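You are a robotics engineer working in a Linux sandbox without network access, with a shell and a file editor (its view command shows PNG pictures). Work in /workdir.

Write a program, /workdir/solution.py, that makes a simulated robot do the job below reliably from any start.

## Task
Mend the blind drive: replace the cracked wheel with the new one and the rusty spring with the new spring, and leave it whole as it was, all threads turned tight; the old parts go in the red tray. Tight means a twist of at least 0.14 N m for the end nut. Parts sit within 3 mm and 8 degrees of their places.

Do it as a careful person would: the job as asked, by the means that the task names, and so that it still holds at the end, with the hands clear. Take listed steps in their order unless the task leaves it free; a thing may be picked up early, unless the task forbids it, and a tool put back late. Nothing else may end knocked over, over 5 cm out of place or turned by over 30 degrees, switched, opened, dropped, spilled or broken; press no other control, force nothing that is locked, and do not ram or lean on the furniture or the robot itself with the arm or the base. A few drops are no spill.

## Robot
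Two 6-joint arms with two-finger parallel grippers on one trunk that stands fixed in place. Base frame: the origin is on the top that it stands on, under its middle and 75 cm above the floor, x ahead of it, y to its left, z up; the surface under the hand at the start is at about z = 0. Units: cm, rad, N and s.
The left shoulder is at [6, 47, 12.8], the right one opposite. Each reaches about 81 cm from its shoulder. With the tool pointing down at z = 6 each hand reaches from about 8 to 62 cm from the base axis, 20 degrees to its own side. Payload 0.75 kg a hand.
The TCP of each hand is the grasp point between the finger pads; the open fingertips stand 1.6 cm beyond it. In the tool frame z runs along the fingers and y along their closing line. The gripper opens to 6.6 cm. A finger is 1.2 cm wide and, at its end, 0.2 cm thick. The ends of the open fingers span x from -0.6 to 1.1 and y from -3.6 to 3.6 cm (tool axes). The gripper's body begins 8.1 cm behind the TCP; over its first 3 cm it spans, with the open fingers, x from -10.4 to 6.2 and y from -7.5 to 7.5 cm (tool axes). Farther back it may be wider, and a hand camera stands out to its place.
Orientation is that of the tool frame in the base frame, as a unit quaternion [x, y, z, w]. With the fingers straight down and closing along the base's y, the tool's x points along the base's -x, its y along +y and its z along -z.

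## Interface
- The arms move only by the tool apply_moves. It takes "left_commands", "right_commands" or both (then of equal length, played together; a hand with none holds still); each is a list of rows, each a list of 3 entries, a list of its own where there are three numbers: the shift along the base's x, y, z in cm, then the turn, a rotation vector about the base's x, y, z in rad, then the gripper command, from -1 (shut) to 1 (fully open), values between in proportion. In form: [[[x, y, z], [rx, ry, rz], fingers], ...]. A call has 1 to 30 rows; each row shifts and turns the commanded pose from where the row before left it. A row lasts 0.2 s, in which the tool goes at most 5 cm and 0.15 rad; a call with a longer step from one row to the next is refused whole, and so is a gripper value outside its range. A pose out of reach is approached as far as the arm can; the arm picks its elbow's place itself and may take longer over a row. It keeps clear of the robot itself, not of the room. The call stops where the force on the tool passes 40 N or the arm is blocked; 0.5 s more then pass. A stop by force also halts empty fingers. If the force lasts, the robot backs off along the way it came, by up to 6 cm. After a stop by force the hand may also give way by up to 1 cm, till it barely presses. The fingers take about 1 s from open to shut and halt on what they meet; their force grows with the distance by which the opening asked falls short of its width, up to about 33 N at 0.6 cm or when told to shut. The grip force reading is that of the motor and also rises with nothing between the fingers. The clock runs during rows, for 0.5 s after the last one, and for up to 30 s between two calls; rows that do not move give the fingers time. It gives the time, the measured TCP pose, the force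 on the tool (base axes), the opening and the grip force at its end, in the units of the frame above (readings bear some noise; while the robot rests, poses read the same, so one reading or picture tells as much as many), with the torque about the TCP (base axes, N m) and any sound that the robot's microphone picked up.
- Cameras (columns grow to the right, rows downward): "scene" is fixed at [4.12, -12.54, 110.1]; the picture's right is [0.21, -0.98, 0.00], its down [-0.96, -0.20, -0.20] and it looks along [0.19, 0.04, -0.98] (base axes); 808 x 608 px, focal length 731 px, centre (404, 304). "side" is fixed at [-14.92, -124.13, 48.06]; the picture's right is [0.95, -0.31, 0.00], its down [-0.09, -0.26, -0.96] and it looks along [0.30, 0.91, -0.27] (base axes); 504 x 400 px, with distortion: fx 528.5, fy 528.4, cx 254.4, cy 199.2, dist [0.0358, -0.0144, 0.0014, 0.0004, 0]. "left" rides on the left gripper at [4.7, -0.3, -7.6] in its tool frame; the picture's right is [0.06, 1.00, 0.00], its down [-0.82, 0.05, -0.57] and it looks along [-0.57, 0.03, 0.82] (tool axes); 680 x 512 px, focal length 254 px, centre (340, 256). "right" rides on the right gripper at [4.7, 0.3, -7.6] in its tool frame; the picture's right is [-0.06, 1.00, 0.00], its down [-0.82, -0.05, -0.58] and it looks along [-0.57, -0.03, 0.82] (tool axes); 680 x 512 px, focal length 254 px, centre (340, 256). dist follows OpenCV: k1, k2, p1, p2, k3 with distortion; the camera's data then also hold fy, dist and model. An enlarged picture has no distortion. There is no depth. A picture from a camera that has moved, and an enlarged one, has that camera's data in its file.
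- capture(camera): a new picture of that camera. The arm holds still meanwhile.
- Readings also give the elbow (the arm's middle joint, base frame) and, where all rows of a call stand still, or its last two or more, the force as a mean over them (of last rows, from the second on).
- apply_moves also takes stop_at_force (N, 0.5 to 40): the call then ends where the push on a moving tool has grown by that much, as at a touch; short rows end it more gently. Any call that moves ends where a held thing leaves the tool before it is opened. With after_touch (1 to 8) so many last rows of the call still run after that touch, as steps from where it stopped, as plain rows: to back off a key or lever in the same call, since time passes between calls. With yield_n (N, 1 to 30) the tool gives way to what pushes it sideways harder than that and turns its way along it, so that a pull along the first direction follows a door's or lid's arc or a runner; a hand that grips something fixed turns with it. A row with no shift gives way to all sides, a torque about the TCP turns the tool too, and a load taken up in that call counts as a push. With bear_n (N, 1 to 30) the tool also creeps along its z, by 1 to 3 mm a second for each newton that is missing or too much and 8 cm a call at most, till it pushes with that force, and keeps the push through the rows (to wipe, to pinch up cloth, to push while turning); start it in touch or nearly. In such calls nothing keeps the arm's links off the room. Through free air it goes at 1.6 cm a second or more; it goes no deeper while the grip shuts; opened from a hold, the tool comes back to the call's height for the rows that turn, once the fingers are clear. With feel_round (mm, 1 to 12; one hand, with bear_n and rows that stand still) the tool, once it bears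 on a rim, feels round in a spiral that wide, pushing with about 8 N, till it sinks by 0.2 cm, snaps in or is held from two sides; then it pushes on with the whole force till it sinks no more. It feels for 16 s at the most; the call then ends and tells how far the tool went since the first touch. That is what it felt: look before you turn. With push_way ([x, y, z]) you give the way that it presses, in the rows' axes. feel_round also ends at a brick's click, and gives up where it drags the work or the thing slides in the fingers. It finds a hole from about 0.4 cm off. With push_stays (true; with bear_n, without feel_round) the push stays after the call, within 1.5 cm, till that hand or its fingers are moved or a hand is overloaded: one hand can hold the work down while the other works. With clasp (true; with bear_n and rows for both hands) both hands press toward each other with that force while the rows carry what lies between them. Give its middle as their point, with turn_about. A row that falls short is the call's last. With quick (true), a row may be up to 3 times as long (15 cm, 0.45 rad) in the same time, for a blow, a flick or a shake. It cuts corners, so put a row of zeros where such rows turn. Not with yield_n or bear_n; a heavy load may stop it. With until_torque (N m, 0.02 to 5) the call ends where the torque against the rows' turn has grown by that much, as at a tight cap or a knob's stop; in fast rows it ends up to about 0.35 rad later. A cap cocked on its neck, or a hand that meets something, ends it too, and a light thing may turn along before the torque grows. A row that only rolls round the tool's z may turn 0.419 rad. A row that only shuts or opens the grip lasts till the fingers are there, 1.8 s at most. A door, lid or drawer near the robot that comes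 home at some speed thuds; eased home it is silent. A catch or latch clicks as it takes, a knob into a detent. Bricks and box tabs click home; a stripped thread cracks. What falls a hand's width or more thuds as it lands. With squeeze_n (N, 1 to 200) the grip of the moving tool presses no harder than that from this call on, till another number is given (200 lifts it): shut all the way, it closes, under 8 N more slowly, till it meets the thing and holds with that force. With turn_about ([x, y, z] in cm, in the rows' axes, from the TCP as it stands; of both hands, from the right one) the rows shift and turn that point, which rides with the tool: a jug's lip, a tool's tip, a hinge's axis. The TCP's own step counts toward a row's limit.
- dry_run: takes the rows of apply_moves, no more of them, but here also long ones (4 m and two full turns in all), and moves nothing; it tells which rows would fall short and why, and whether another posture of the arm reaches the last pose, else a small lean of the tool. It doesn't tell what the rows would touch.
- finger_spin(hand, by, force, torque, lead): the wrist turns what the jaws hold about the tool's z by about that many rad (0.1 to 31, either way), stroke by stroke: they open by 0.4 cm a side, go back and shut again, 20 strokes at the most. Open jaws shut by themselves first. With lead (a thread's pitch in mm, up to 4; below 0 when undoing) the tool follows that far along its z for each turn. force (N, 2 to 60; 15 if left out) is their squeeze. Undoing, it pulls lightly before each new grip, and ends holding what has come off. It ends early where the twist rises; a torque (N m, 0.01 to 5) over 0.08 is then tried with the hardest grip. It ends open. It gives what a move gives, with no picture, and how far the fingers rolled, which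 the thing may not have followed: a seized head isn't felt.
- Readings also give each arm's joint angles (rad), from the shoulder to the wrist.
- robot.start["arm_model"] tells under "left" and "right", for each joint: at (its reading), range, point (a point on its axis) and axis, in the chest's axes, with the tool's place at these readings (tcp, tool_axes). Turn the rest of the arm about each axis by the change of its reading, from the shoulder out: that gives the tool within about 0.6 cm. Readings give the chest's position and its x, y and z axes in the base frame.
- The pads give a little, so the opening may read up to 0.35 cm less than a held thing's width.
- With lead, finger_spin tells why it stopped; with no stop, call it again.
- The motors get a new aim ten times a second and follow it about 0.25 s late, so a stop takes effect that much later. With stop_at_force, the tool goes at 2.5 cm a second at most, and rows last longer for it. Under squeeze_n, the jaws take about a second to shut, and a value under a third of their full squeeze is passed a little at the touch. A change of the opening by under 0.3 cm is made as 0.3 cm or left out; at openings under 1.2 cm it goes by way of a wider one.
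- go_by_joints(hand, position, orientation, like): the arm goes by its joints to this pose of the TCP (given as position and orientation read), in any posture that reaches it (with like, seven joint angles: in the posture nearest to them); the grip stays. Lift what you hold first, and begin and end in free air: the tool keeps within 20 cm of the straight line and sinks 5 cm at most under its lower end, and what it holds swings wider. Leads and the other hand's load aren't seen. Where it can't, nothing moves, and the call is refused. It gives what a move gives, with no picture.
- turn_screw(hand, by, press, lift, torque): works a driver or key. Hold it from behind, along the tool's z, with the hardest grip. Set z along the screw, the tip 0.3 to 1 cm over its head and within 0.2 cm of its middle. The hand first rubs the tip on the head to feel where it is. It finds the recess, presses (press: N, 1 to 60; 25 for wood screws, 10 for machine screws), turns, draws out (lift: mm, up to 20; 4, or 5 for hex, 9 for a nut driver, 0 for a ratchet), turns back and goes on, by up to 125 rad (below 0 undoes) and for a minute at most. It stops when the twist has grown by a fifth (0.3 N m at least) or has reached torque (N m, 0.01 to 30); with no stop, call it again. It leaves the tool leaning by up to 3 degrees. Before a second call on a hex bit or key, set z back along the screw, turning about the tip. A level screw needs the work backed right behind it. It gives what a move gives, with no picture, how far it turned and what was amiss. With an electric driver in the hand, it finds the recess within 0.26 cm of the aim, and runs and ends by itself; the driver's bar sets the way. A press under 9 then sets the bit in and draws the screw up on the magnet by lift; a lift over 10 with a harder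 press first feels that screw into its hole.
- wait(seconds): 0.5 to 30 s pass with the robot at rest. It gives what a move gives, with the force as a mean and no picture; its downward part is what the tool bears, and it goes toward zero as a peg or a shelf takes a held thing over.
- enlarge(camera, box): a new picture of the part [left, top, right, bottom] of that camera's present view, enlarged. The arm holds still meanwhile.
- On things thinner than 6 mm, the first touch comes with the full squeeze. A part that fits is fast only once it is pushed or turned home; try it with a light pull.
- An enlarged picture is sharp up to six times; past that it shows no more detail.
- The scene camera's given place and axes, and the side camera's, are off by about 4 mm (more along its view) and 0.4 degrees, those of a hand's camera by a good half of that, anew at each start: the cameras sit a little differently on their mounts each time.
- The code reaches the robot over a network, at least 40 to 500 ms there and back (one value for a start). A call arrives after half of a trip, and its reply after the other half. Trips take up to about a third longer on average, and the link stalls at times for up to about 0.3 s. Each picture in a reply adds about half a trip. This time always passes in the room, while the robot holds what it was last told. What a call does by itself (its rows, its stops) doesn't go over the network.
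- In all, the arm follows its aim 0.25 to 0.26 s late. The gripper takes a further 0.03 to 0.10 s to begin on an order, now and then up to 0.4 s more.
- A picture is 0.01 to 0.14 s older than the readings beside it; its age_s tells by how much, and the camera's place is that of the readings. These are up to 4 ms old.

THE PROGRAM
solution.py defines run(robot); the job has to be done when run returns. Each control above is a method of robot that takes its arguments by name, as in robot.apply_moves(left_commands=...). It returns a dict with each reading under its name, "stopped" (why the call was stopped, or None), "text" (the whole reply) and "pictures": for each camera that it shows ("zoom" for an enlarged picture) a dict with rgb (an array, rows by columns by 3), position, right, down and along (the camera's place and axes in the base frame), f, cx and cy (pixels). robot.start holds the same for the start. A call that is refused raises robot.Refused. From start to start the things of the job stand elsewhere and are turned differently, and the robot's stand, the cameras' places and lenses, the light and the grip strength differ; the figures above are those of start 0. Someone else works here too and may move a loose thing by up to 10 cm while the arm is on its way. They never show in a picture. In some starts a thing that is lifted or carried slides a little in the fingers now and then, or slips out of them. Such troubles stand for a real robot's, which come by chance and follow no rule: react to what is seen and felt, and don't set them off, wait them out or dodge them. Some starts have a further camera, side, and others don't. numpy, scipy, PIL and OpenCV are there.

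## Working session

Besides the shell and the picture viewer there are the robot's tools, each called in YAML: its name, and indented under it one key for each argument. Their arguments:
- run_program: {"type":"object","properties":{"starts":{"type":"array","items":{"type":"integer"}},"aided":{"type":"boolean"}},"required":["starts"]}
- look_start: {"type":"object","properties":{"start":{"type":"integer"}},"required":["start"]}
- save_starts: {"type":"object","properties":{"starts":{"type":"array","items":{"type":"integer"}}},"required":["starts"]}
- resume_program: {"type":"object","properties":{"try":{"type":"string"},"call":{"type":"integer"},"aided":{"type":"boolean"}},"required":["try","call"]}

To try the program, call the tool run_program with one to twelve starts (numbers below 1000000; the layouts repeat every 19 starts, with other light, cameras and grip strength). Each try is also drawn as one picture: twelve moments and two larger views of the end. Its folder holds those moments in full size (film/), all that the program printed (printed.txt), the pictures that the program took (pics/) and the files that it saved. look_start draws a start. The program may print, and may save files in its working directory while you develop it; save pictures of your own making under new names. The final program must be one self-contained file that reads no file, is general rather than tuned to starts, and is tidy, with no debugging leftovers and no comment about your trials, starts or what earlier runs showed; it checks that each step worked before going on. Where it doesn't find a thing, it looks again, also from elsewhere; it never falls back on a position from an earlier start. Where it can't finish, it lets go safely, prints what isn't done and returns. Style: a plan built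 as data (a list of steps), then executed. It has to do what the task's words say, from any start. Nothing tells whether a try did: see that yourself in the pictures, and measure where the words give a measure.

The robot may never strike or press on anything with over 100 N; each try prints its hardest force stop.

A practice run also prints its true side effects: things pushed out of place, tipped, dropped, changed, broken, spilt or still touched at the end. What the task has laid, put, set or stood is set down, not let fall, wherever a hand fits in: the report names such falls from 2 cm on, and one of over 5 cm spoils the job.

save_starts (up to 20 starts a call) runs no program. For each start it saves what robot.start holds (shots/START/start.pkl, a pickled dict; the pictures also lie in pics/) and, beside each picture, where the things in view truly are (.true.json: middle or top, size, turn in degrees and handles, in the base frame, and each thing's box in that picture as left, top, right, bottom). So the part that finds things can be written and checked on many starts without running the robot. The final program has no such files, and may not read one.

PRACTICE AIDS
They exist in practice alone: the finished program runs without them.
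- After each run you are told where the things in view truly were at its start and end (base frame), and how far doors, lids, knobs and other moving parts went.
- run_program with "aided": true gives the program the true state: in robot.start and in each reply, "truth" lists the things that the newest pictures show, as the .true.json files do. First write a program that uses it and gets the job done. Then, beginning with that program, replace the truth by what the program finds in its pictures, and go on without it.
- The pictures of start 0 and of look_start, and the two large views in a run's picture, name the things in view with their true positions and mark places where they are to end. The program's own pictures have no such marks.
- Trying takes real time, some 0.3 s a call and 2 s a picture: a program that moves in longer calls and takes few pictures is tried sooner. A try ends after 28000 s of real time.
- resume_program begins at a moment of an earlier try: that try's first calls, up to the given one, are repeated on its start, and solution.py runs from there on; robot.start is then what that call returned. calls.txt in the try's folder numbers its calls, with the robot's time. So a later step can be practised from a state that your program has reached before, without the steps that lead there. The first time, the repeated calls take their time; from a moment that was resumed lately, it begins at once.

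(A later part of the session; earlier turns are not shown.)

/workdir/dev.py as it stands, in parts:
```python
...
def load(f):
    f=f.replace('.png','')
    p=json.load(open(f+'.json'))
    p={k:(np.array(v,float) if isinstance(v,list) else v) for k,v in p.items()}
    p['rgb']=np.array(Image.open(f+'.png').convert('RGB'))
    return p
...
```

run_program:
  starts: [57,45,24,29,28,41]

```text
start 57: the program ran to its end; ended at 934 s after 537 calls; force stops 2, the hardest at 51 N; side effects: none; picture: runs/016_start57/film.png
truly, at the start (base frame, cm): blind bracket block middle [37.3, 15.5, 5.8], turned -89.0 degrees; chain guard middle [37.3, 15.5, 3.9], turned -89.0 degrees; new wheel middle [13.9, 19.0, 1.8], turned -159.0 degrees; new spring middle [26.2, -0.7, 1.5], turned 13.0 degrees; tube adapter middle [37.3, 15.5, 6.5], turned -89.0 degrees; brass collar middle [37.3, 15.5, 8.8], turned -89.0 degrees; end nut middle [37.3, 15.5, 10.0], turned -89.0 degrees; cracked wheel middle [37.3, 15.5, 4.7], turned -89.0 degrees; red tray top [19.6, -28.3, 1.0], turned -93.0 degrees; green work board middle [28.3, -0.7, 0.3], turned -93.0 degrees; blind drive leaflet middle [57.4, -1.2, 13.3], turned -89.0 degrees; square bowl middle [48.3, 55.8, 17.1], turned -68.0 degrees; red tray middle [19.6, -28.3, 1.7], turned -93.0 degrees; square bowl middle [45.4, 68.5, 17.2], turned -86.0 degrees; wire rack middle [52.0, 63.8, 8.6], turned -80.0 degrees; square bowl middle [54.8, 69.9, 17.1], turned -71.0 degrees
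truly, at the end (base frame, cm): blind bracket block middle [37.1, 15.7, 5.8], turned -89.0 degrees; chain guard middle [37.1, 15.7, 3.9], turned -89.0 degrees; new wheel middle [37.1, 15.8, 4.7], turned 140.0 degrees; new spring middle [37.1, 15.8, 6.9], turned 14.0 degrees; tube adapter middle [37.1, 15.7, 6.5], turned -91.0 degrees; brass collar middle [37.1, 15.8, 8.8], turned -91.0 degrees; end nut middle [37.1, 15.7, 10.0], turned 168.0 degrees; cracked wheel middle [19.7, -30.4, 2.3], turned -91.0 degrees; rusty spring middle [19.9, -24.7, 1.9], turned -64.0 degrees; red tray top [19.7, -28.1, 1.0], turned -93.0 degrees; square bowl middle [48.7, 55.9, 17.1], turned -67.0 degrees; red tray middle [19.7, -28.1, 1.7], turned -93.0 degrees; square bowl middle [54.0, -44.1, 2.2], turned -82.0 degrees; wire rack middle [52.4, 63.9, 8.6], turned -79.0 degrees; square bowl middle [55.1, 70.0, 17.1], turned -70.0 degrees
[0 0s] end nut pin -> table
[5 9s] end nut pin -> table
[6 9s] end nut pin -> table
[75 139s] end nut hand -> table
[87 162s] brass collar pin -> table
[99 181s] brass collar hand -> table
[111 198s] tube adapter pin -> table
[124 220s] tube adapter hand -> table
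[138 242s] rusty spring pin -> tray
[151 264s] rusty spring hand -> tray
[162 281s] rusty spring table -> tray
[174 305s] rusty spring hand -> tray
[187 326s] cracked wheel pin -> tray
[205 367s] cracked wheel hand -> tray
[216 383s] cracked wheel table -> tray
[225 405s] cracked wheel hand -> tray
[236 422s] new wheel unknown -> pin
[239 427s] new wheel table -> pin
[247 444s] new wheel hand -> pin
   STOP 250 stopped in row 5 (left hand): the force on the tool passed its limit at 51 N (the readings are from after the stop); the commanded pose is now the measured one
new wheel: the left arm was stopped: stopped in row 5 (left hand): the force on the tool passed its limit at 51 N (the readings are from after the stop); the commanded pose is now the measured one
[253 458s] new wheel hand -> pin
   STOP 256 stopped in row 4 (left hand): the force on the tool passed its limit at 46 N (the readings are from after the stop); the commanded pose is now the measured one
new wheel: the left arm was stopped: stopped in row 4 (left hand): the force on the tool passed its limit at 46 N (the readings are from after the stop); the commanded pose is now the measured one
[259 467s] new wheel hand -> pin
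[272 483s] new wheel table -> pin
[280 494s] new wheel hand -> pin
[311 539s] new wheel likely pin -> pin
[313 540s] new spring unknown -> pin
[316 544s] new spring table -> pin
[324 561s] new spring hand -> pin
[349 597s] new spring likely pin -> pin
[351 598s] tube adapter table -> pin
[359 614s] tube adapter hand -> pin
[395 664s] tube adapter likely pin -> pin
[397 665s] brass collar table -> pin
[405 679s] brass collar hand -> pin
[425 707s] brass collar likely pin -> pin
[427 708s] end nut table -> pin
[435 727s] end nut hand -> pin
[450 748s] end nut likely pin -> pin
[452 749s] end nut pin -> tight
   STOP 515 stopped in row 28 (left hand): the torque grew by the amount asked; the commanded pose is now the measured one
The blind drive is mended.

start 45: the program ran to its end; ended at 995 s after 552 calls; force stops 1, the hardest at 41 N; side effects: none; picture: runs/016_start45/film.png
truly, at the start (base frame, cm): blind bracket block middle [34.0, 9.8, 5.8], turned -101.0 degrees; chain guard middle [34.0, 9.8, 3.9], turned -101.0 degrees; new wheel middle [11.5, 27.9, 1.3], turned 134.0 degrees; new spring middle [33.8, 29.3, 1.5], turned -155.0 degrees; tube adapter middle [34.0, 9.8, 6.5], turned -101.0 degrees; brass collar middle [34.0, 9.8, 8.8], turned -101.0 degrees; end nut middle [34.0, 9.8, 10.0], turned -101.0 degrees; cracked wheel middle [34.0, 9.8, 4.7], turned -101.0 degrees; red tray top [24.7, -19.1, 1.0], turned -92.0 degrees; green work board middle [32.8, 8.6, 0.3], turned -92.0 degrees; red tray middle [24.7, -19.1, 1.7], turned -92.0 degrees; blind drive leaflet middle [62.7, 12.0, 13.3], turned -90.0 degrees
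truly, at the end (base frame, cm): blind bracket block middle [34.2, 9.5, 5.8], turned -101.0 degrees; chain guard middle [34.3, 9.5, 3.9], turned -101.0 degrees; new wheel middle [34.3, 9.5, 4.7], turned 151.0 degrees; new spring middle [34.2, 9.5, 6.9], turned -167.0 degrees; tube adapter middle [34.3, 9.5, 6.5], turned -67.0 degrees; brass collar middle [34.2, 9.5, 8.8], turned -67.0 degrees; end nut middle [34.2, 9.5, 10.0], turned -175.0 degrees; cracked wheel middle [24.7, -21.4, 2.3], turned -121.0 degrees; rusty spring middle [25.2, -15.9, 1.9], turned -31.0 degrees; red tray top [24.8, -19.2, 1.0], turned -92.0 degrees; square bowl middle [47.0, 61.3, 17.1], turned -60.0 degrees; red tray middle [24.8, -19.2, 1.7], turned -92.0 degrees; square bowl middle [42.5, 73.6, 17.2], turned -78.0 degrees; wire rack middle [49.6, 69.8, 8.6], turned -72.0 degrees; square bowl middle [60.0, -33.3, 2.2], turned -117.0 degrees; square bowl middle [51.7, 76.2, 17.1], turned -63.0 degrees
[0 0s] end nut pin -> table
[9 28s] end nut pin -> table
[11 44s] end nut pin -> table
[79 172s] end nut hand -> table
[91 195s] brass collar pin -> table
[103 214s] brass collar hand -> table
[114 230s] tube adapter pin -> table
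[127 252s] tube adapter hand -> table
[138 269s] rusty spring pin -> tray
[154 294s] rusty spring hand -> tray
[165 316s] rusty spring table -> tray
[177 342s] rusty spring hand -> tray
[189 361s] cracked wheel pin -> tray
[207 403s] cracked wheel hand -> tray
[218 420s] cracked wheel table -> tray
[227 445s] cracked wheel hand -> tray
[239 466s] new wheel unknown -> pin
[242 470s] new wheel table -> pin
[250 487s] new wheel hand -> pin
[289 545s] new wheel likely pin -> pin
[291 547s] new spring unknown -> pin
[294 552s] new spring table -> pin
[302 567s] new spring hand -> pin
[327 602s] new spring likely pin -> pin
[329 603s] tube adapter table -> pin
[337 617s] tube adapter hand -> pin
[365 657s] tube adapter likely pin -> pin
[367 658s] brass collar table -> pin
[378 676s] brass collar hand -> pin
[401 709s] brass collar likely pin -> pin
[403 711s] end nut table -> pin
   STOP 411 stopped in row 2 (left hand): the force on the tool passed its limit at 41 N (the readings are from after the stop); the commanded pose is now the measured one
end nut: the left arm was stopped: stopped in row 2 (left hand): the force on the tool passed its limit at 41 N (the readings are from after the stop); the commanded pose is now the measured one
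[414 732s] end nut table -> pin
[425 748s] end nut hand -> pin
[454 789s] end nut likely pin -> pin
[456 791s] end nut pin -> tight
   STOP 526 stopped in row 25 (left hand): the torque grew by the amount asked; the commanded pose is now the measured one
The blind drive is mended.

start 24: the program ran to its end; ended at 759 s after 502 calls; force stops 0; side effects: none; picture: runs/016_start24/film.png
truly, at the start (base frame, cm): blind bracket block middle [27.6, -4.0, 5.8], turned -94.0 degrees; chain guard middle [27.6, -4.0, 3.9], turned -94.0 degrees; new wheel middle [23.9, 21.1, 1.9], turned 177.0 degrees; new spring middle [30.3, 19.0, 1.5], turned -7.0 degrees; tube adapter middle [27.6, -4.0, 6.5], turned -94.0 degrees; brass collar middle [27.6, -4.0, 8.7], turned -94.0 degrees; end nut middle [27.6, -4.0, 10.0], turned -94.0 degrees; cracked wheel middle [27.6, -4.0, 4.7], turned -94.0 degrees; red tray top [22.3, -30.8, 1.0], turned -89.0 degrees; red tray middle [22.3, -30.8, 1.7], turned -89.0 degrees; green work board middle [29.0, -2.7, 0.3], turned -89.0 degrees; blind drive leaflet middle [56.4, -2.7, 13.3], turned -91.0 degrees; square bowl middle [49.7, 49.0, 17.1], turned -78.0 degrees; square bowl middle [54.7, -42.5, 2.2], turned -65.0 degrees
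truly, at the end (base frame, cm): blind bracket block middle [27.4, -4.5, 5.8], turned -94.0 degrees; chain guard middle [27.4, -4.5, 3.9], turned -94.0 degrees; new wheel middle [27.4, -4.5, 4.7], turned -99.0 degrees; new spring middle [27.4, -4.5, 6.9], turned 48.0 degrees; tube adapter middle [27.4, -4.5, 6.5], turned -124.0 degrees; brass collar middle [27.4, -4.5, 8.8], turned -98.0 degrees; end nut middle [27.4, -4.5, 10.0], turned -148.0 degrees; cracked wheel middle [22.3, -33.1, 2.3], turned -121.0 degrees; rusty spring middle [22.4, -27.4, 1.9], turned -61.0 degrees; red tray top [22.4, -30.8, 1.0], turned -89.0 degrees; red tray middle [22.4, -30.8, 1.7], turned -89.0 degrees; wire rack middle [54.8, 56.2, 8.6], turned -90.0 degrees; square bowl middle [54.7, -42.5, 2.2], turned -65.0 degrees
[0 0s] end nut pin -> table
[5 9s] end nut pin -> table
[6 9s] end nut pin -> table
[78 128s] end nut hand -> table
[90 151s] brass collar pin -> table
[103 170s] brass collar hand -> table
[114 184s] tube adapter pin -> table
[129 206s] tube adapter hand -> table
[140 220s] rusty spring pin -> tray
[153 238s] rusty spring hand -> tray
[166 256s] cracked wheel pin -> tray
[183 289s] cracked wheel hand -> tray
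[195 306s] new wheel unknown -> pin
[198 310s] new wheel table -> pin
[210 328s] new wheel hand -> pin
[221 343s] new wheel table -> pin
[230 362s] new wheel hand -> pin
[261 399s] new wheel likely pin -> pin
[263 400s] new spring unknown -> pin
[266 405s] new spring table -> pin
[274 418s] new spring hand -> pin
[285 432s] new spring table -> pin
[295 452s] new spring hand -> pin
[320 481s] new spring likely pin -> pin
[322 482s] tube adapter table -> pin
[331 496s] tube adapter hand -> pin
[360 528s] tube adapter likely pin -> pin
[362 529s] brass collar table -> pin
[370 542s] brass collar hand -> pin
[389 565s] brass collar likely pin -> pin
[391 566s] end nut table -> pin
[399 578s] end nut hand -> pin
[414 595s] end nut likely pin -> pin
[416 596s] end nut pin -> tight
   STOP 476 stopped in row 27 (right hand): the torque grew by the amount asked; the commanded pose is now the measured one
The blind drive is mended.

start 29: the program ran to its end; ended at 901 s after 502 calls; force stops 0; side effects: none; picture: runs/016_start29/film.png
truly, at the start (base frame, cm): blind bracket block middle [24.2, -8.8, 5.8], turned -77.0 degrees; chain guard middle [24.2, -8.8, 3.9], turned -77.0 degrees; new wheel middle [16.0, 21.2, 1.9], turned 41.0 degrees; new spring middle [35.4, 18.5, 1.5], turned -110.0 degrees; tube adapter middle [24.2, -8.8, 6.5], turned -77.0 degrees; brass collar middle [24.2, -8.8, 8.7], turned -77.0 degrees; end nut middle [24.2, -8.8, 10.0], turned -77.0 degrees; cracked wheel middle [24.2, -8.8, 4.7], turned -77.0 degrees; red tray top [23.2, -28.1, 1.0], turned -88.0 degrees; green work board middle [29.3, 0.1, 0.3], turned -88.0 degrees; red tray middle [23.2, -28.1, 1.7], turned -88.0 degrees; blind drive leaflet middle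 [57.2, 5.3, 13.3], turned -89.0 degrees; square bowl middle [54.9, -42.4, 2.2], turned -123.0 degrees
truly, at the end (base frame, cm): blind bracket block middle [24.0, -9.1, 5.8], turned -76.0 degrees; chain guard middle [24.1, -9.1, 3.9], turned -76.0 degrees; new wheel middle [24.0, -9.1, 4.7], turned 58.0 degrees; new spring middle [24.0, -9.1, 6.9], turned -62.0 degrees; tube adapter middle [24.0, -9.1, 6.5], turned -74.0 degrees; brass collar middle [24.0, -9.1, 8.8], turned -132.0 degrees; end nut middle [24.0, -9.1, 10.0], turned -114.0 degrees; cracked wheel middle [23.5, -30.0, 2.3], turned -54.0 degrees; rusty spring middle [23.3, -24.5, 1.9], turned -60.0 degrees; red tray top [23.3, -28.0, 1.0], turned -88.0 degrees; square bowl middle [46.1, 54.8, 17.1], turned -68.0 degrees; red tray middle [23.3, -28.0, 1.7], turned -88.0 degrees; square bowl middle [43.5, 67.5, 17.2], turned -86.0 degrees; wire rack middle [49.9, 62.7, 8.6], turned -80.0 degrees; square bowl middle [54.9, -42.4, 2.2], turned -123.0 degrees; square bowl middle [52.9, 68.8, 17.1], turned -72.0 degrees
[0 0s] end nut pin -> table
[5 10s] end nut pin -> table
[6 10s] end nut pin -> table
[75 147s] end nut hand -> table
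[87 171s] brass collar pin -> table
[99 190s] brass collar hand -> table
[110 208s] tube adapter pin -> table
[123 231s] tube adapter hand -> table
[134 249s] rusty spring pin -> tray
[147 272s] rusty spring hand -> tray
[159 291s] cracked wheel pin -> tray
[175 327s] cracked wheel hand -> tray
[187 348s] new wheel unknown -> pin
[190 353s] new wheel table -> pin
[201 375s] new wheel hand -> pin
[212 391s] new wheel table -> pin
[224 417s] new wheel hand -> pin
[255 462s] new wheel likely pin -> pin
[257 464s] new spring unknown -> pin
[260 469s] new spring table -> pin
[269 486s] new spring hand -> pin
[281 505s] new spring table -> pin
[290 528s] new spring hand -> pin
[315 564s] new spring likely pin -> pin
[317 565s] tube adapter table -> pin
[325 580s] tube adapter hand -> pin
[353 619s] tube adapter likely pin -> pin
[355 620s] brass collar table -> pin
[363 635s] brass collar hand -> pin
[383 664s] brass collar likely pin -> pin
[385 666s] end nut table -> pin
[396 686s] end nut hand -> pin
[411 709s] end nut likely pin -> pin
[413 710s] end nut pin -> tight
   STOP 477 stopped in row 26 (right hand): the torque grew by the amount asked; the commanded pose is now the measured one
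The blind drive is mended.

start 28: the program ran to its end; ended at 958 s after 645 calls; force stops 0; side effects: none; picture: runs/016_start28/film.png
truly, at the start (base frame, cm): blind bracket block middle [37.2, 5.3, 5.8], turned -60.0 degrees; chain guard middle [37.2, 5.3, 3.9], turned -60.0 degrees; new wheel middle [17.5, 24.9, 1.8], turned 18.0 degrees; new spring middle [34.1, 25.9, 1.5], turned -161.0 degrees; tube adapter middle [37.2, 5.3, 6.5], turned -60.0 degrees; brass collar middle [37.2, 5.3, 8.8], turned -60.0 degrees; end nut middle [37.2, 5.3, 10.0], turned -60.0 degrees; cracked wheel middle [37.2, 5.3, 4.7], turned -60.0 degrees; red tray top [25.3, -21.9, 1.0], turned -91.0 degrees; red tray middle [25.3, -21.9, 1.7], turned -91.0 degrees; green work board middle [32.8, 5.9, 0.3], turned -91.0 degrees; blind drive leaflet middle [60.5, 5.3, 13.3], turned -92.0 degrees; square bowl middle [58.9, -37.7, 2.2], turned -108.0 degrees; square bowl middle [46.7, 59.8, 17.1], turned -95.0 degrees
truly, at the end (base frame, cm): blind bracket block middle [37.4, 5.3, 5.8], turned -60.0 degrees; chain guard middle [37.5, 5.3, 3.9], turned -63.0 degrees; new wheel middle [37.5, 5.3, 4.7], turned 14.0 degrees; new spring middle [37.5, 5.3, 6.9], turned 164.0 degrees; tube adapter middle [37.4, 5.3, 6.5], turned -62.0 degrees; brass collar middle [37.5, 5.3, 8.8], turned -62.0 degrees; end nut middle [37.4, 5.3, 10.0], turned -144.0 degrees; cracked wheel middle [25.1, -24.0, 2.3], turned -125.0 degrees; rusty spring middle [25.2, -18.1, 1.9], turned -124.0 degrees; red tray top [25.4, -21.8, 1.0], turned -91.0 degrees; square bowl middle [46.7, 59.8, 17.1], turned -95.0 degrees; red tray middle [25.4, -21.8, 1.7], turned -91.0 degrees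; wire rack middle [53.7, 65.2, 8.6], turned -107.0 degrees; square bowl middle [58.9, -37.7, 2.2], turned -108.0 degrees; red towel middle [6.6, 74.0, 2.1], its own corners [[9.6, 79.1, 0.1], [11.0, 67.7, 0.1], [6.4, 70.2, 3.7], [3.9, 84.6, 0.1]], 27% lying open; green work board middle [32.8, 6.0, 0.3], turned -91.0 degrees
[0 0s] end nut pin -> table
[5 8s] end nut pin -> table
[6 8s] end nut pin -> table
[77 127s] end nut hand -> table
[89 147s] brass collar pin -> table
[102 164s] brass collar hand -> table
[113 178s] tube adapter pin -> table
[126 197s] tube adapter hand -> table
[137 212s] rusty spring pin -> tray
[151 231s] rusty spring hand -> tray
[162 245s] rusty spring table -> tray
[175 269s] rusty spring hand -> tray
[187 286s] cracked wheel pin -> tray
cracked wheel: the chain guard comes up with it
[239 367s] cracked wheel likely pin -> tray
[241 369s] cracked wheel pin -> tray
[282 429s] cracked wheel hand -> tray
[293 442s] cracked wheel table -> tray
[304 463s] cracked wheel hand -> tray
[316 480s] new wheel unknown -> pin
[319 483s] new wheel table -> pin
[327 497s] new wheel hand -> pin
new wheel: it caught on the pin
[366 547s] new wheel hand -> pin
[379 564s] new wheel table -> pin
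[387 574s] new wheel hand -> pin
[420 613s] new wheel likely pin -> pin
[422 614s] new spring unknown -> pin
[425 619s] new spring table -> pin
[434 632s] new spring hand -> pin
[459 663s] new spring likely pin -> pin
[461 664s] tube adapter table -> pin
[469 675s] tube adapter hand -> pin
[497 708s] tube adapter likely pin -> pin
[499 708s] brass collar table -> pin
[507 721s] brass collar hand -> pin
[527 746s] brass collar likely pin -> pin
[529 747s] end nut table -> pin
[537 760s] end nut hand -> pin
[552 777s] end nut likely pin -> pin
[554 778s] end nut pin -> tight
   STOP 620 stopped in row 30 (left hand): the torque grew by the amount asked; the commanded pose is now the measured one
The blind drive is mended.

start 41: the program ran to its end; ended at 876 s after 535 calls; force stops 0; side effects: none; picture: runs/016_start41/film.png
truly, at the start (base frame, cm): blind bracket block middle [25.2, -4.0, 5.8], turned -97.0 degrees; chain guard middle [25.2, -4.0, 3.9], turned -97.0 degrees; new wheel middle [10.6, 21.8, 1.3], turned 131.0 degrees; new spring middle [28.8, 20.2, 1.5], turned -161.0 degrees; tube adapter middle [25.2, -4.0, 6.5], turned -97.0 degrees; brass collar middle [25.2, -4.0, 8.7], turned -97.0 degrees; end nut middle [25.2, -4.0, 10.0], turned -97.0 degrees; cracked wheel middle [25.2, -4.0, 4.7], turned -97.0 degrees; red tray top [20.2, -26.7, 1.0], turned -93.0 degrees; green work board middle [28.5, 1.0, 0.3], turned -93.0 degrees; blind drive leaflet middle [57.2, 0.4, 13.3], turned -91.0 degrees; red tray middle [20.2, -26.7, 1.7], turned -93.0 degrees; square bowl middle [50.1, -49.4, 2.2], turned -100.0 degrees
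truly, at the end (base frame, cm): blind bracket block middle [25.2, -4.1, 5.8], turned -98.0 degrees; chain guard middle [25.2, -4.1, 3.9], turned -96.0 degrees; new wheel middle [25.2, -4.1, 4.7], turned -177.0 degrees; new spring middle [25.2, -4.1, 6.9], turned 129.0 degrees; tube adapter middle [25.2, -4.1, 6.5], turned -96.0 degrees; brass collar middle [25.2, -4.1, 8.8], turned -84.0 degrees; end nut middle [25.2, -4.1, 10.0], turned 61.0 degrees; cracked wheel middle [20.4, -28.9, 2.3], turned -90.0 degrees; rusty spring middle [20.1, -23.3, 1.9], turned -92.0 degrees; red tray top [19.9, -26.4, 1.0], turned -92.0 degrees; square bowl middle [41.4, 52.4, 17.1], turned -83.0 degrees; square bowl middle [42.0, 65.4, 17.2], turned -101.0 degrees; wire rack middle [47.0, 59.2, 8.6], turned -95.0 degrees; red tray middle [19.9, -26.4, 1.7], turned -92.0 degrees; square bowl middle [50.1, -49.4, 2.2], turned -100.0 degrees; square bowl middle [51.4, 64.3, 17.1], turned -86.0 degrees
[0 0s] end nut pin -> table
[5 9s] end nut pin -> table
[6 9s] end nut pin -> table
[85 148s] end nut hand -> table
[99 173s] brass collar pin -> table
[111 192s] brass collar hand -> table
[124 212s] tube adapter pin -> table
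[137 234s] tube adapter hand -> table
[148 249s] rusty spring pin -> tray
[162 270s] rusty spring hand -> tray
[176 289s] cracked wheel pin -> tray
[201 335s] cracked wheel hand -> tray
[213 353s] new wheel unknown -> pin
[216 357s] new wheel table -> pin
[227 377s] new wheel hand -> pin
[240 403s] new wheel table -> pin
[249 424s] new wheel hand -> pin
[282 468s] new wheel likely pin -> pin
[284 470s] new spring unknown -> pin
[287 475s] new spring table -> pin
[295 489s] new spring hand -> pin
[307 506s] new spring table -> pin
[319 531s] new spring hand -> pin
[345 565s] new spring likely pin -> pin
[347 566s] tube adapter table -> pin
[355 579s] tube adapter hand -> pin
[383 614s] tube adapter likely pin -> pin
[385 615s] brass collar table -> pin
[393 631s] brass collar hand -> pin
[413 658s] brass collar likely pin -> pin
[415 660s] end nut table -> pin
[423 675s] end nut hand -> pin
[440 698s] end nut likely pin -> pin
[442 699s] end nut pin -> tight
   STOP 504 stopped in row 30 (right hand): the torque grew by the amount asked; the commanded pose is now the measured one
The blind drive is mended.
```

```bash
cd /workdir && sed -n '/\[239\] =====/,/\[272\] =====/p' runs/016_start57/trace.txt | cut -c1-170; python3 - <<'E'
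import pickle
f=open('/workdir/runs/016_start57/log.pkl','rb')
while True:
    try: n,name,k,r=pickle.load(f)
    except EOFError: break
    if n in(248,249,250,251,255,256): print(n,name,len(k.get('left_commands',[])),r.get('left_position'),r.get('left_elbow'),r.get('left_joint angles'),r.get('left_wrist_force'),r.get('sound'), r['text'][:0])
E
echo; sed -n '/\[403\] =====/,/\[456\] =====/p' runs/016_start45/trace.txt | cut -c1-170; head -20 runs/016_start45/trace.txt | cut -c1-170
```

```text
[239] ===== new wheel table -> pin
[240] l move [14.26 19.49  7.  ]  miss [-0.6  1.6 -1.3  0.9  0.3  0.3] F [0. 0. 2.] open 6.56
[241]    see new wheel inspect 0.79 211 at [13.17 18.97  0.65] tilt [-13.4   0.8] off [-10.9  -5.2  -0.4  -0.8  -0.9  -0.2]
[242] l move [12.83 19.01  5.71]  miss [ 1.   1.1 -1.9  0.4  0.1  0.3] F [ 2. -0.  1.] open 4.05
[243] l move [12.83 19.01  4.66]  miss [ 0.3 -0.8  0.7 -0.4  0.1  0.2] F [1. 0. 2.] open 4.05
[244] l move [12.83 19.01  4.06]  miss [-0.7  0.3 -0.6 -0.  -0.1 -0.1] F [ 0. -0.  0.] open 4.05
[245] l move [12.83 19.01  3.76]  miss [ 0.4 -0.  -0.2 -0.  -0.1  0.2] F [-0. -0.  1.] open 4.05
[246] l fingers (0,) 2.66
[247] l move [12.79 19.1   7.73]  miss [ 1.3 -0.4  3.7 -0.5 -0.4  0.3] F [ 0.  0. -3.] open 2.66
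[247] ===== new wheel hand -> pin
[248]    spot [38.4 42.4  0.6]
[249] l move [38.75 42.39  8.19]  miss [ 3.9 -1.4  6.6  0.2 -1.   0.2] F [-2. -2. 17.] open 2.66
[250] l move [38.75 42.39  4.69]  miss [11.3  0.3 39.6  1.  -3.7  0.5] F [-1.  0. -0.] open 2.66
[251] l fingers (0,) 2.66
[253] l move [39.85 42.43 16.5 ] touch miss [ -0.9  -1.3 -12.4  -0.1   1.5  -0.1] F [ 0. -0. -2.] open 2.66
[253] ===== new wheel hand -> pin
[254]    spot [38.8 41.6  0.6]
[255] l move [39.15 41.59  8.19]  miss [ 4.6  0.9  5.   0.8 -1.4  0.1] F [-4. -0. 30.] open 2.66
[256] l move [39.15 41.59  4.69]  miss [ 6.2  1.5 39.9  1.1 -2.7  0.1] F [-3.  1. -0.] open 2.66
[257] l fingers (0,) 2.66
[259] l move [39.77 41.73 16.5 ] touch miss [ -4.9  -1.4 -17.8  -0.1   2.9   0. ] F [-1.  1. -3.] open 2.66
[259] ===== new wheel hand -> pin
[260]    spot [38.  41.6  0.6]
[261] l move [38.35 41.59  8.19]  miss [ -8.4  -1.9 -17.2  -0.3   2.8  -0.2] F [ 2. -1.  0.] open 2.66
[262] l move [38.35 41.59  4.69]  miss [-1.  -1.7 -1.  -0.7 -0.2  0.2] F [ 1. -1.  2.] open 2.66
[263] l move [38.35 41.59  3.79] touch miss [-0.  -0.6  0.3 -0.3 -0.4 -0.1] F [ 1. -0.  1.] open 2.66
[264] l move [38.35 41.59  3.49] touch miss [ 1.5 -1.2  0.3 -0.1 -0.6 -0.5] F [-4.  1.  0.] open 2.66
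[265] l move [38.35 41.59  3.19] touch miss [-0.4  0.2 -0.5 -0.4 -0.1  0.2] F [ 1. -0.  1.] open 2.66
[266] l move [38.35 41.59  2.89] touch miss [ 0.4 -0.5  0.7  0.  -0.4 -0.2] F [-5.  1.  2.] open 2.66
[267] l move [38.35 41.59  2.59] touch miss [ 0.7 -0.5  3.4 -0.3 -0.4  0.1] F [-4.  0.  9.] open 2.66
[269] l fingers (4.0,) 3.96
[270] l move [38.45 41.52  5.22]  miss [-0.2  0.4  1.  -0.  -0.4 -0.1] F [-1. -0. -3.] open 3.96
[271] l move [38.11 41.52  7.  ]  miss [-0.4 -2.2  0.6 -0.2 -0.1 -0.7] F [5. 0. 0.] open 6.58
[272]    see new wheel inspect 0.82 219 at [37.97 41.52 -0.1 ] tilt [ 0.  -0.1] off [-1.4 -0.   0.3  0.1  0.   0. ]
[272] ===== new wheel table -> pin
248 capture 0 None None None None None 
249 apply_moves 25 [40.16, 41.51, 8.87] [17.8, 45.8, 40.98] [0.103, 0.202, 0.0, 1.808, 0.098, 1.361, 0.084] [-1.7, -1.9, 16.7] None 
250 apply_moves 8 [40.89, 41.71, 8.7] [17.62, 45.8, 41.08] [0.106, 0.197, 0.0, 1.815, 0.082, 1.312, 0.099] [-0.7, 0.3, -0.1] None 
251 apply_moves 2 [40.86, 41.71, 8.71] [17.62, 45.8, 41.08] [0.106, 0.197, 0.0, 1.815, 0.082, 1.312, 0.099] [-1.7, 0.5, 0.1] None 
255 apply_moves 5 [40.61, 40.94, 8.71] [18.09, 45.5, 40.79] [0.122, 0.216, 0.0, 1.792, 0.093, 1.354, 0.106] [-3.5, -0.3, 30.5] None 
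256 apply_moves 8 [40.77, 41.0, 8.71] [17.9, 45.47, 40.91] [0.124, 0.208, 0.0, 1.801, 0.087, 1.333, 0.11] [-3.1, 1.0, -0.5] None 

[403] ===== end nut table -> pin
[404] l move [23.69 19.26  7.  ]  miss [ 0.6 -1.3 -0.4  0.2 -0.  -0.2] F [ 2. -0.  1.] open 6.61
[405]    see end nut inspect 0.66 184 at [23.94 18.89  0.38] tilt [-9.  16.6] off [ 2.5 -3.8 -1.9 -6.3 -2.4  2. ]
[406] l move [23.66 19.4   4.01]  miss [-0.1  0.2  5.2 -0.5 -0.6 -0.1] F [ 2. -4.  1.] open 4.06
[407] l move [23.66 19.4   2.96]  miss [-0.2  0.2 -2.6  0.4  0.  -0.2] F [ 1. -0.  2.] open 4.06
[408] l move [23.66 19.4   2.36]  miss [-0.2 -0.3  1.1  0.1  0.2  0.1] F [-1.  0.  5.] open 4.06
[409] l move [23.66 19.4   2.06]  miss [-0.1 -0.2  4.   0.   0.1  0.3] F [-7.  7. 18.] open 4.03
[410] l move [23.66 19.4   2.06]  miss [-0.  -0.2  3.9 -0.1  0.1 -0.1] F [-9. 12. 28.] open 4.03
[411] l move [23.66 19.4   2.06]  miss [ 0.6 -1.   4.3 -0.6 -0.3  0.5] F [-1.  0.  4.] open 4.03
[412] l fingers (np.float64(5.23),) 5.21
[414] l move [23.42 19.18 16.5 ] touch miss [ 1.8 -4.3 -2.1 -1.3 -0.7 -0.6] F [ 0.  0. -3.] open 5.24
[414] ===== end nut table -> pin
[415] l move [23.94 18.89  7.  ]  miss [ 2.1 -2.6 -8.5 -0.7  0.1 -0.2] F [-2.  4. -0.] open 6.61
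[416]    see end nut inspect 0.73 197 at [23.99 18.89  0.5 ] tilt [-8.6 15.5] off [ 0.5  0.   1.2 -5.1 -2.1 -0.1]
[417] l move [23.72 19.37  4.15]  miss [ 1.6 -0.6  4.4 -0.8 -0.5 -0.3] F [ 0. -2. -1.] open 4.06
[418] l move [23.72 19.37  3.1 ]  miss [ 0.4  2.6 -5.5  0.4  0.2  0. ] F [1. 1. 1.] open 4.06
[419] l move [23.72 19.37  2.5 ]  miss [ 0.9 -0.5  0.1 -0.4  0.1  0.6] F [-1.  2.  1.] open 4.06
[420] l move [23.72 19.37  2.2 ]  miss [ 1.2 -0.9  2.5 -0.2 -0.5 -0.3] F [-1.  1.  6.] open 4.06
[421] l move [23.72 19.37  2.2 ]  miss [ 1.3 -0.8  2.6 -0.5 -0.3 -0.2] F [-2.  3. 14.] open 4.06
[422] l move [23.72 19.37  2.2 ]  miss [ 1.1 -0.9  2.4 -0.3 -0.5 -0.2] F [ 1.  2. 13.] open 4.06
[423] l move [23.72 19.37  2.2 ]  miss [ 1.1 -0.9  2.4 -0.5 -0.6 -0.3] F [-0.  1. 14.] open 4.06
[424] l fingers (0,) 2.74
[425] l move [24.35 19.58  6.45]  miss [-3.6  2.2 -2.2  0.5  0.8 -0.3] F [ 0.  0. -4.] open 2.72
[425] ===== end nut hand -> pin
[426] l move [34.27  9.12 16.7 ]  miss [ 0.8  1.2 -4.4  0.9  0.1  0.6] F [-3.  4. -2.] open 2.72
[427]    see block 0.97 304 at [34.15  9.22  0.62] tilt [0.1 0.1] off [ 0.6 -0.4  0.2 -0.1  0.1 -0. ]
[427]    see end nut see_in_hand 0.85 177 at [33.96  9.75 14.52] tilt [ 12.6 -13.6] off [-2.7  2.8  2.5  5.   4.4 -2.2]
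[428] l move [34.2   9.22 14.03]  miss [-0.7  0.7 -2.1  0.4  0.3 -0.1] F [ 2. -4.  0.] open 2.72
[429] l move [34.2   9.22 13.43]  miss [ 0.1  0.1 -0.4 -0.2 -0.2  0.5] F [-1.  0.  2.] open 2.72
[430]    see block 0.98 295 at [34.27  9.28  0.56] tilt [-0.2 -0.2] off [ 0.7 -0.2 -0.4  0.2 -0.2  0. ]
[430]    see end nut see_in_hand 0.84 172 at [34.11  9.3  11.49] tilt [0.1 0.6] off [ 0.  -0.2 -0.1 -0.4  0.1 -0.4]
[431] l move [34.16  9.23 13.24]  miss [-0.1 -1.1  0.4 -0.1 -0.1  0.1] F [-3.  4. -1.] open 2.72
[432] l move [34.16  9.23 13.04]  miss [-0.7  0.2 -1.3  0.1 -0.   0. ] F [ 0. -1.  2.] open 2.72
[433] l move [34.16  9.23 12.94]  miss [ 1.  -1.7 -0.6 -0.1 -0.2 -0. ] F [-3.  5. -1.] open 2.72
[434] l move [34.16  9.23 12.94]  miss [-0.3  0.3 -1.7  0.2  0.1  0.1] F [ 3. -2. -0.] open 2.72
[435] l move [34.16  9.23 12.94]  miss [-0.1  0.   0.8  0.1 -0.   0.1] F [ 0. -0. -2.] open 2.72
[436] l move [34.16  9.23 12.65] touch miss [ 0.3 -0.8  0.  -0.3 -0.3 -0. ] F [-0. -1.  1.] open 2.72
[437] l move [34.16  9.23 12.29] touch miss [ 0.2 -0.9  3.2 -0.4 -0.2  0.1] F [-2.  0. 10.] open 2.72
[438] l move [34.16  9.23 11.93] touch miss [ 0.1 -1.   6.4 -0.5 -0.3 -0.1] F [-4.  5. 13.] open 2.74
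[439] l move [34.23  9.18 12.97] touch miss [ 0.8 -0.2  0.3 -0.2  0.1  0.2] F [-3.  2. -1.] open 2.72
[440] l move [34.23  9.18 12.64] touch miss [ 1.5 -0.2  0.9 -0.2 -0.3  0. ] F [ 0. -0.  2.] open 2.72
[441] l move [34.23  9.18 12.28] touch miss [ 1.8 -1.3  4.3 -0.5 -0.5  0.1] F [1. 2. 9.] open 2.72
[442] l move [34.12  9.31 13.1 ] touch miss [ 0.5 -1.8  2.6 -0.5 -0.4  0.1] F [ 1. -0. -1.] open 2.72
[443] l move [34.12  9.31 13.  ] touch miss [-1.   0.4  0.7  0.   0.1  0.1] F [ 0. -0.  1.] open 2.72
[444] l move [34.12  9.31 12.64] touch miss [ 1.5 -0.5  0.6  0.  -0.2  0. ] F [ 0. -1.  2.] open 2.72
[445] l move [34.12  9.31 12.28] touch miss [ 1.2 -1.6  3.5 -0.3 -0.1  0.3] F [-1.  1.  6.] open 2.72
[446] l move [34.14  9.14 13.03] touch miss [ 0.3 -1.1  0.8 -0.1 -0.2  0. ] F [ 0. -0. -4.] open 2.72
[447] l move [34.14  9.14 12.74] touch miss [-0.5  0.6 -2.3  0.1 -0.1 -0.1] F [-2.  2. -0.] open 2.72
[448] l move [34.14  9.14 12.36] touch miss [-0.2  0.1 -0.4  0.1  0.2  0. ] F [-2.  1.  1.] open 2.72
[449] l move [34.14  9.14 11.98] touch miss [-0.  -0.2 -0.6 -0.2  0.  -0.1] F [0. 0. 2.] open 2.72
[450] l move [34.14  9.14 11.6 ] touch miss [-0.2  0.2  2.4 -0.1  0.   0.2] F [-5.  4.  9.] open 2.74
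[451] l move [34.14  9.14 11.22] touch miss [-0.2  0.3  6.  -0.4 -0.3 -0.1] F [-4.  5. 14.] open 2.74
[453] l fingers (4.0,) 4.03
[454] l move [34.15  9.13 13.51]  miss [ 0.5 -1.5  2.5 -0.5 -0.2  0. ] F [-1. -0. -2.] open 4.03
[454] ===== end nut likely pin -> pin
[455] l move [34.13  9.26 14.11]  miss [ 0.4 -0.9 -0.   0.2 -0.3 -0. ] F [-4.  5. -1.] open 6.61
[456]    see block 0.97 368 at [34.07  9.2   0.62] tilt [ 0.1 -0.1] off [-0.3 -0.7  0.2  0.1  0.1  0. ]
[456]    see end nut see_on_pin 0.79 199 at [34.13  9.22 10.05] tilt [-0.3 -0. ] off [ 0.2  0.9  0.9  0.  -0.3 -0.1]
[456] ===== end nut pin -> tight
[0] ===== end nut pin -> table
[2] l move [27.74 43.72 21.  ]  miss [-0.1  0.9  3.1 -0.2 -1.  -0.1] F [ 1. -1.  1.] open 6.61
[4] r move [ 27.72 -43.7   21.  ]  miss [-0.9 -1.9  3.5  0.3 -1.  -0.1] F [4. 1. 1.] open 6.61
[6] l move [32.74 38.73 22.  ]  miss [ 0.9  1.7 -3.8  0.4  1.   0.2] F [-2.  1. -3.] open 6.61
[8] l move [21.12 23.45 22.  ]  miss [ 0.1  1.  -0.3 -0.3 -0.3  0.1] F [-1.  3. -2.] open 6.61
[9] ===== end nut pin -> table
[10] l move [27.74 43.72 21.  ]  miss [ 1.3  1.2  1.5  0.2 -0.2  0.3] F [-2. -0. -2.] open 6.61
[11]    tray True [ 24.4 -18.8   0.6] 87.0
[11] ===== end nut pin -> table
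[12] l move [34.11  9.66 19.6 ]  miss [ 0.2 -2.  -0.7 -0.   0.3 -0.4] F [-2.  5. -3.] open 6.61
[13]    see block 0.98 404 at [34.86 10.28  0.5 ] tilt [-1.8 -1.3] off [ 4.3  4.  -1.   1.3 -1.8  0.3]
[14]    see block 0.97 400 at [33.86  9.62  0.59] tilt [ 0.1 -0.2] off [ 0.1 -0.2 -0.1  0.2  0.1  0.1]
[16] l move [33.94  9.53 14.11]  miss [-0.5  1.3 -0.8  0.2 -0.2  0.3] F [ 1. -1.  1.] open 6.61
[17]    see block 0.90 360 at [34.14  9.52  0.6 ] tilt [-0.5 -0.9] off [ 1.1 -1.6 -0.1  0.9 -0.5 -0. ]
[17]    see end nut see_on_pin 0.72 162 at [33.94  9.36  9.24] tilt [-0.4 -0.1] off [ 0.2 -0.1  0.2  0.1 -0.4 -0. ]
[18] l move [33.93  9.37 12.67]  miss [-0.  -0.   0.4  0.1  0.1 -0. ] F [1. 0. 2.] open 4.09
[19] l move [33.93  9.37 11.77]  miss [-0.5  0.8 -0.2  0.1  0.2 -0. ] F [ 1. -1.  1.] open 4.09
[20] l move [33.93  9.37 11.27]  miss [-0.   0.3  0.5  0.  -0.2 -0.3] F [-0. -0.  2.] open 4.09
[21] l move [33.93  9.37 11.07]  miss [-0.5 -0.4 -0.2 -0.2 -0.1 -0.1] F [ 1. -0.  1.] open 4.09
[22] l fingers (0,) 2.69
```

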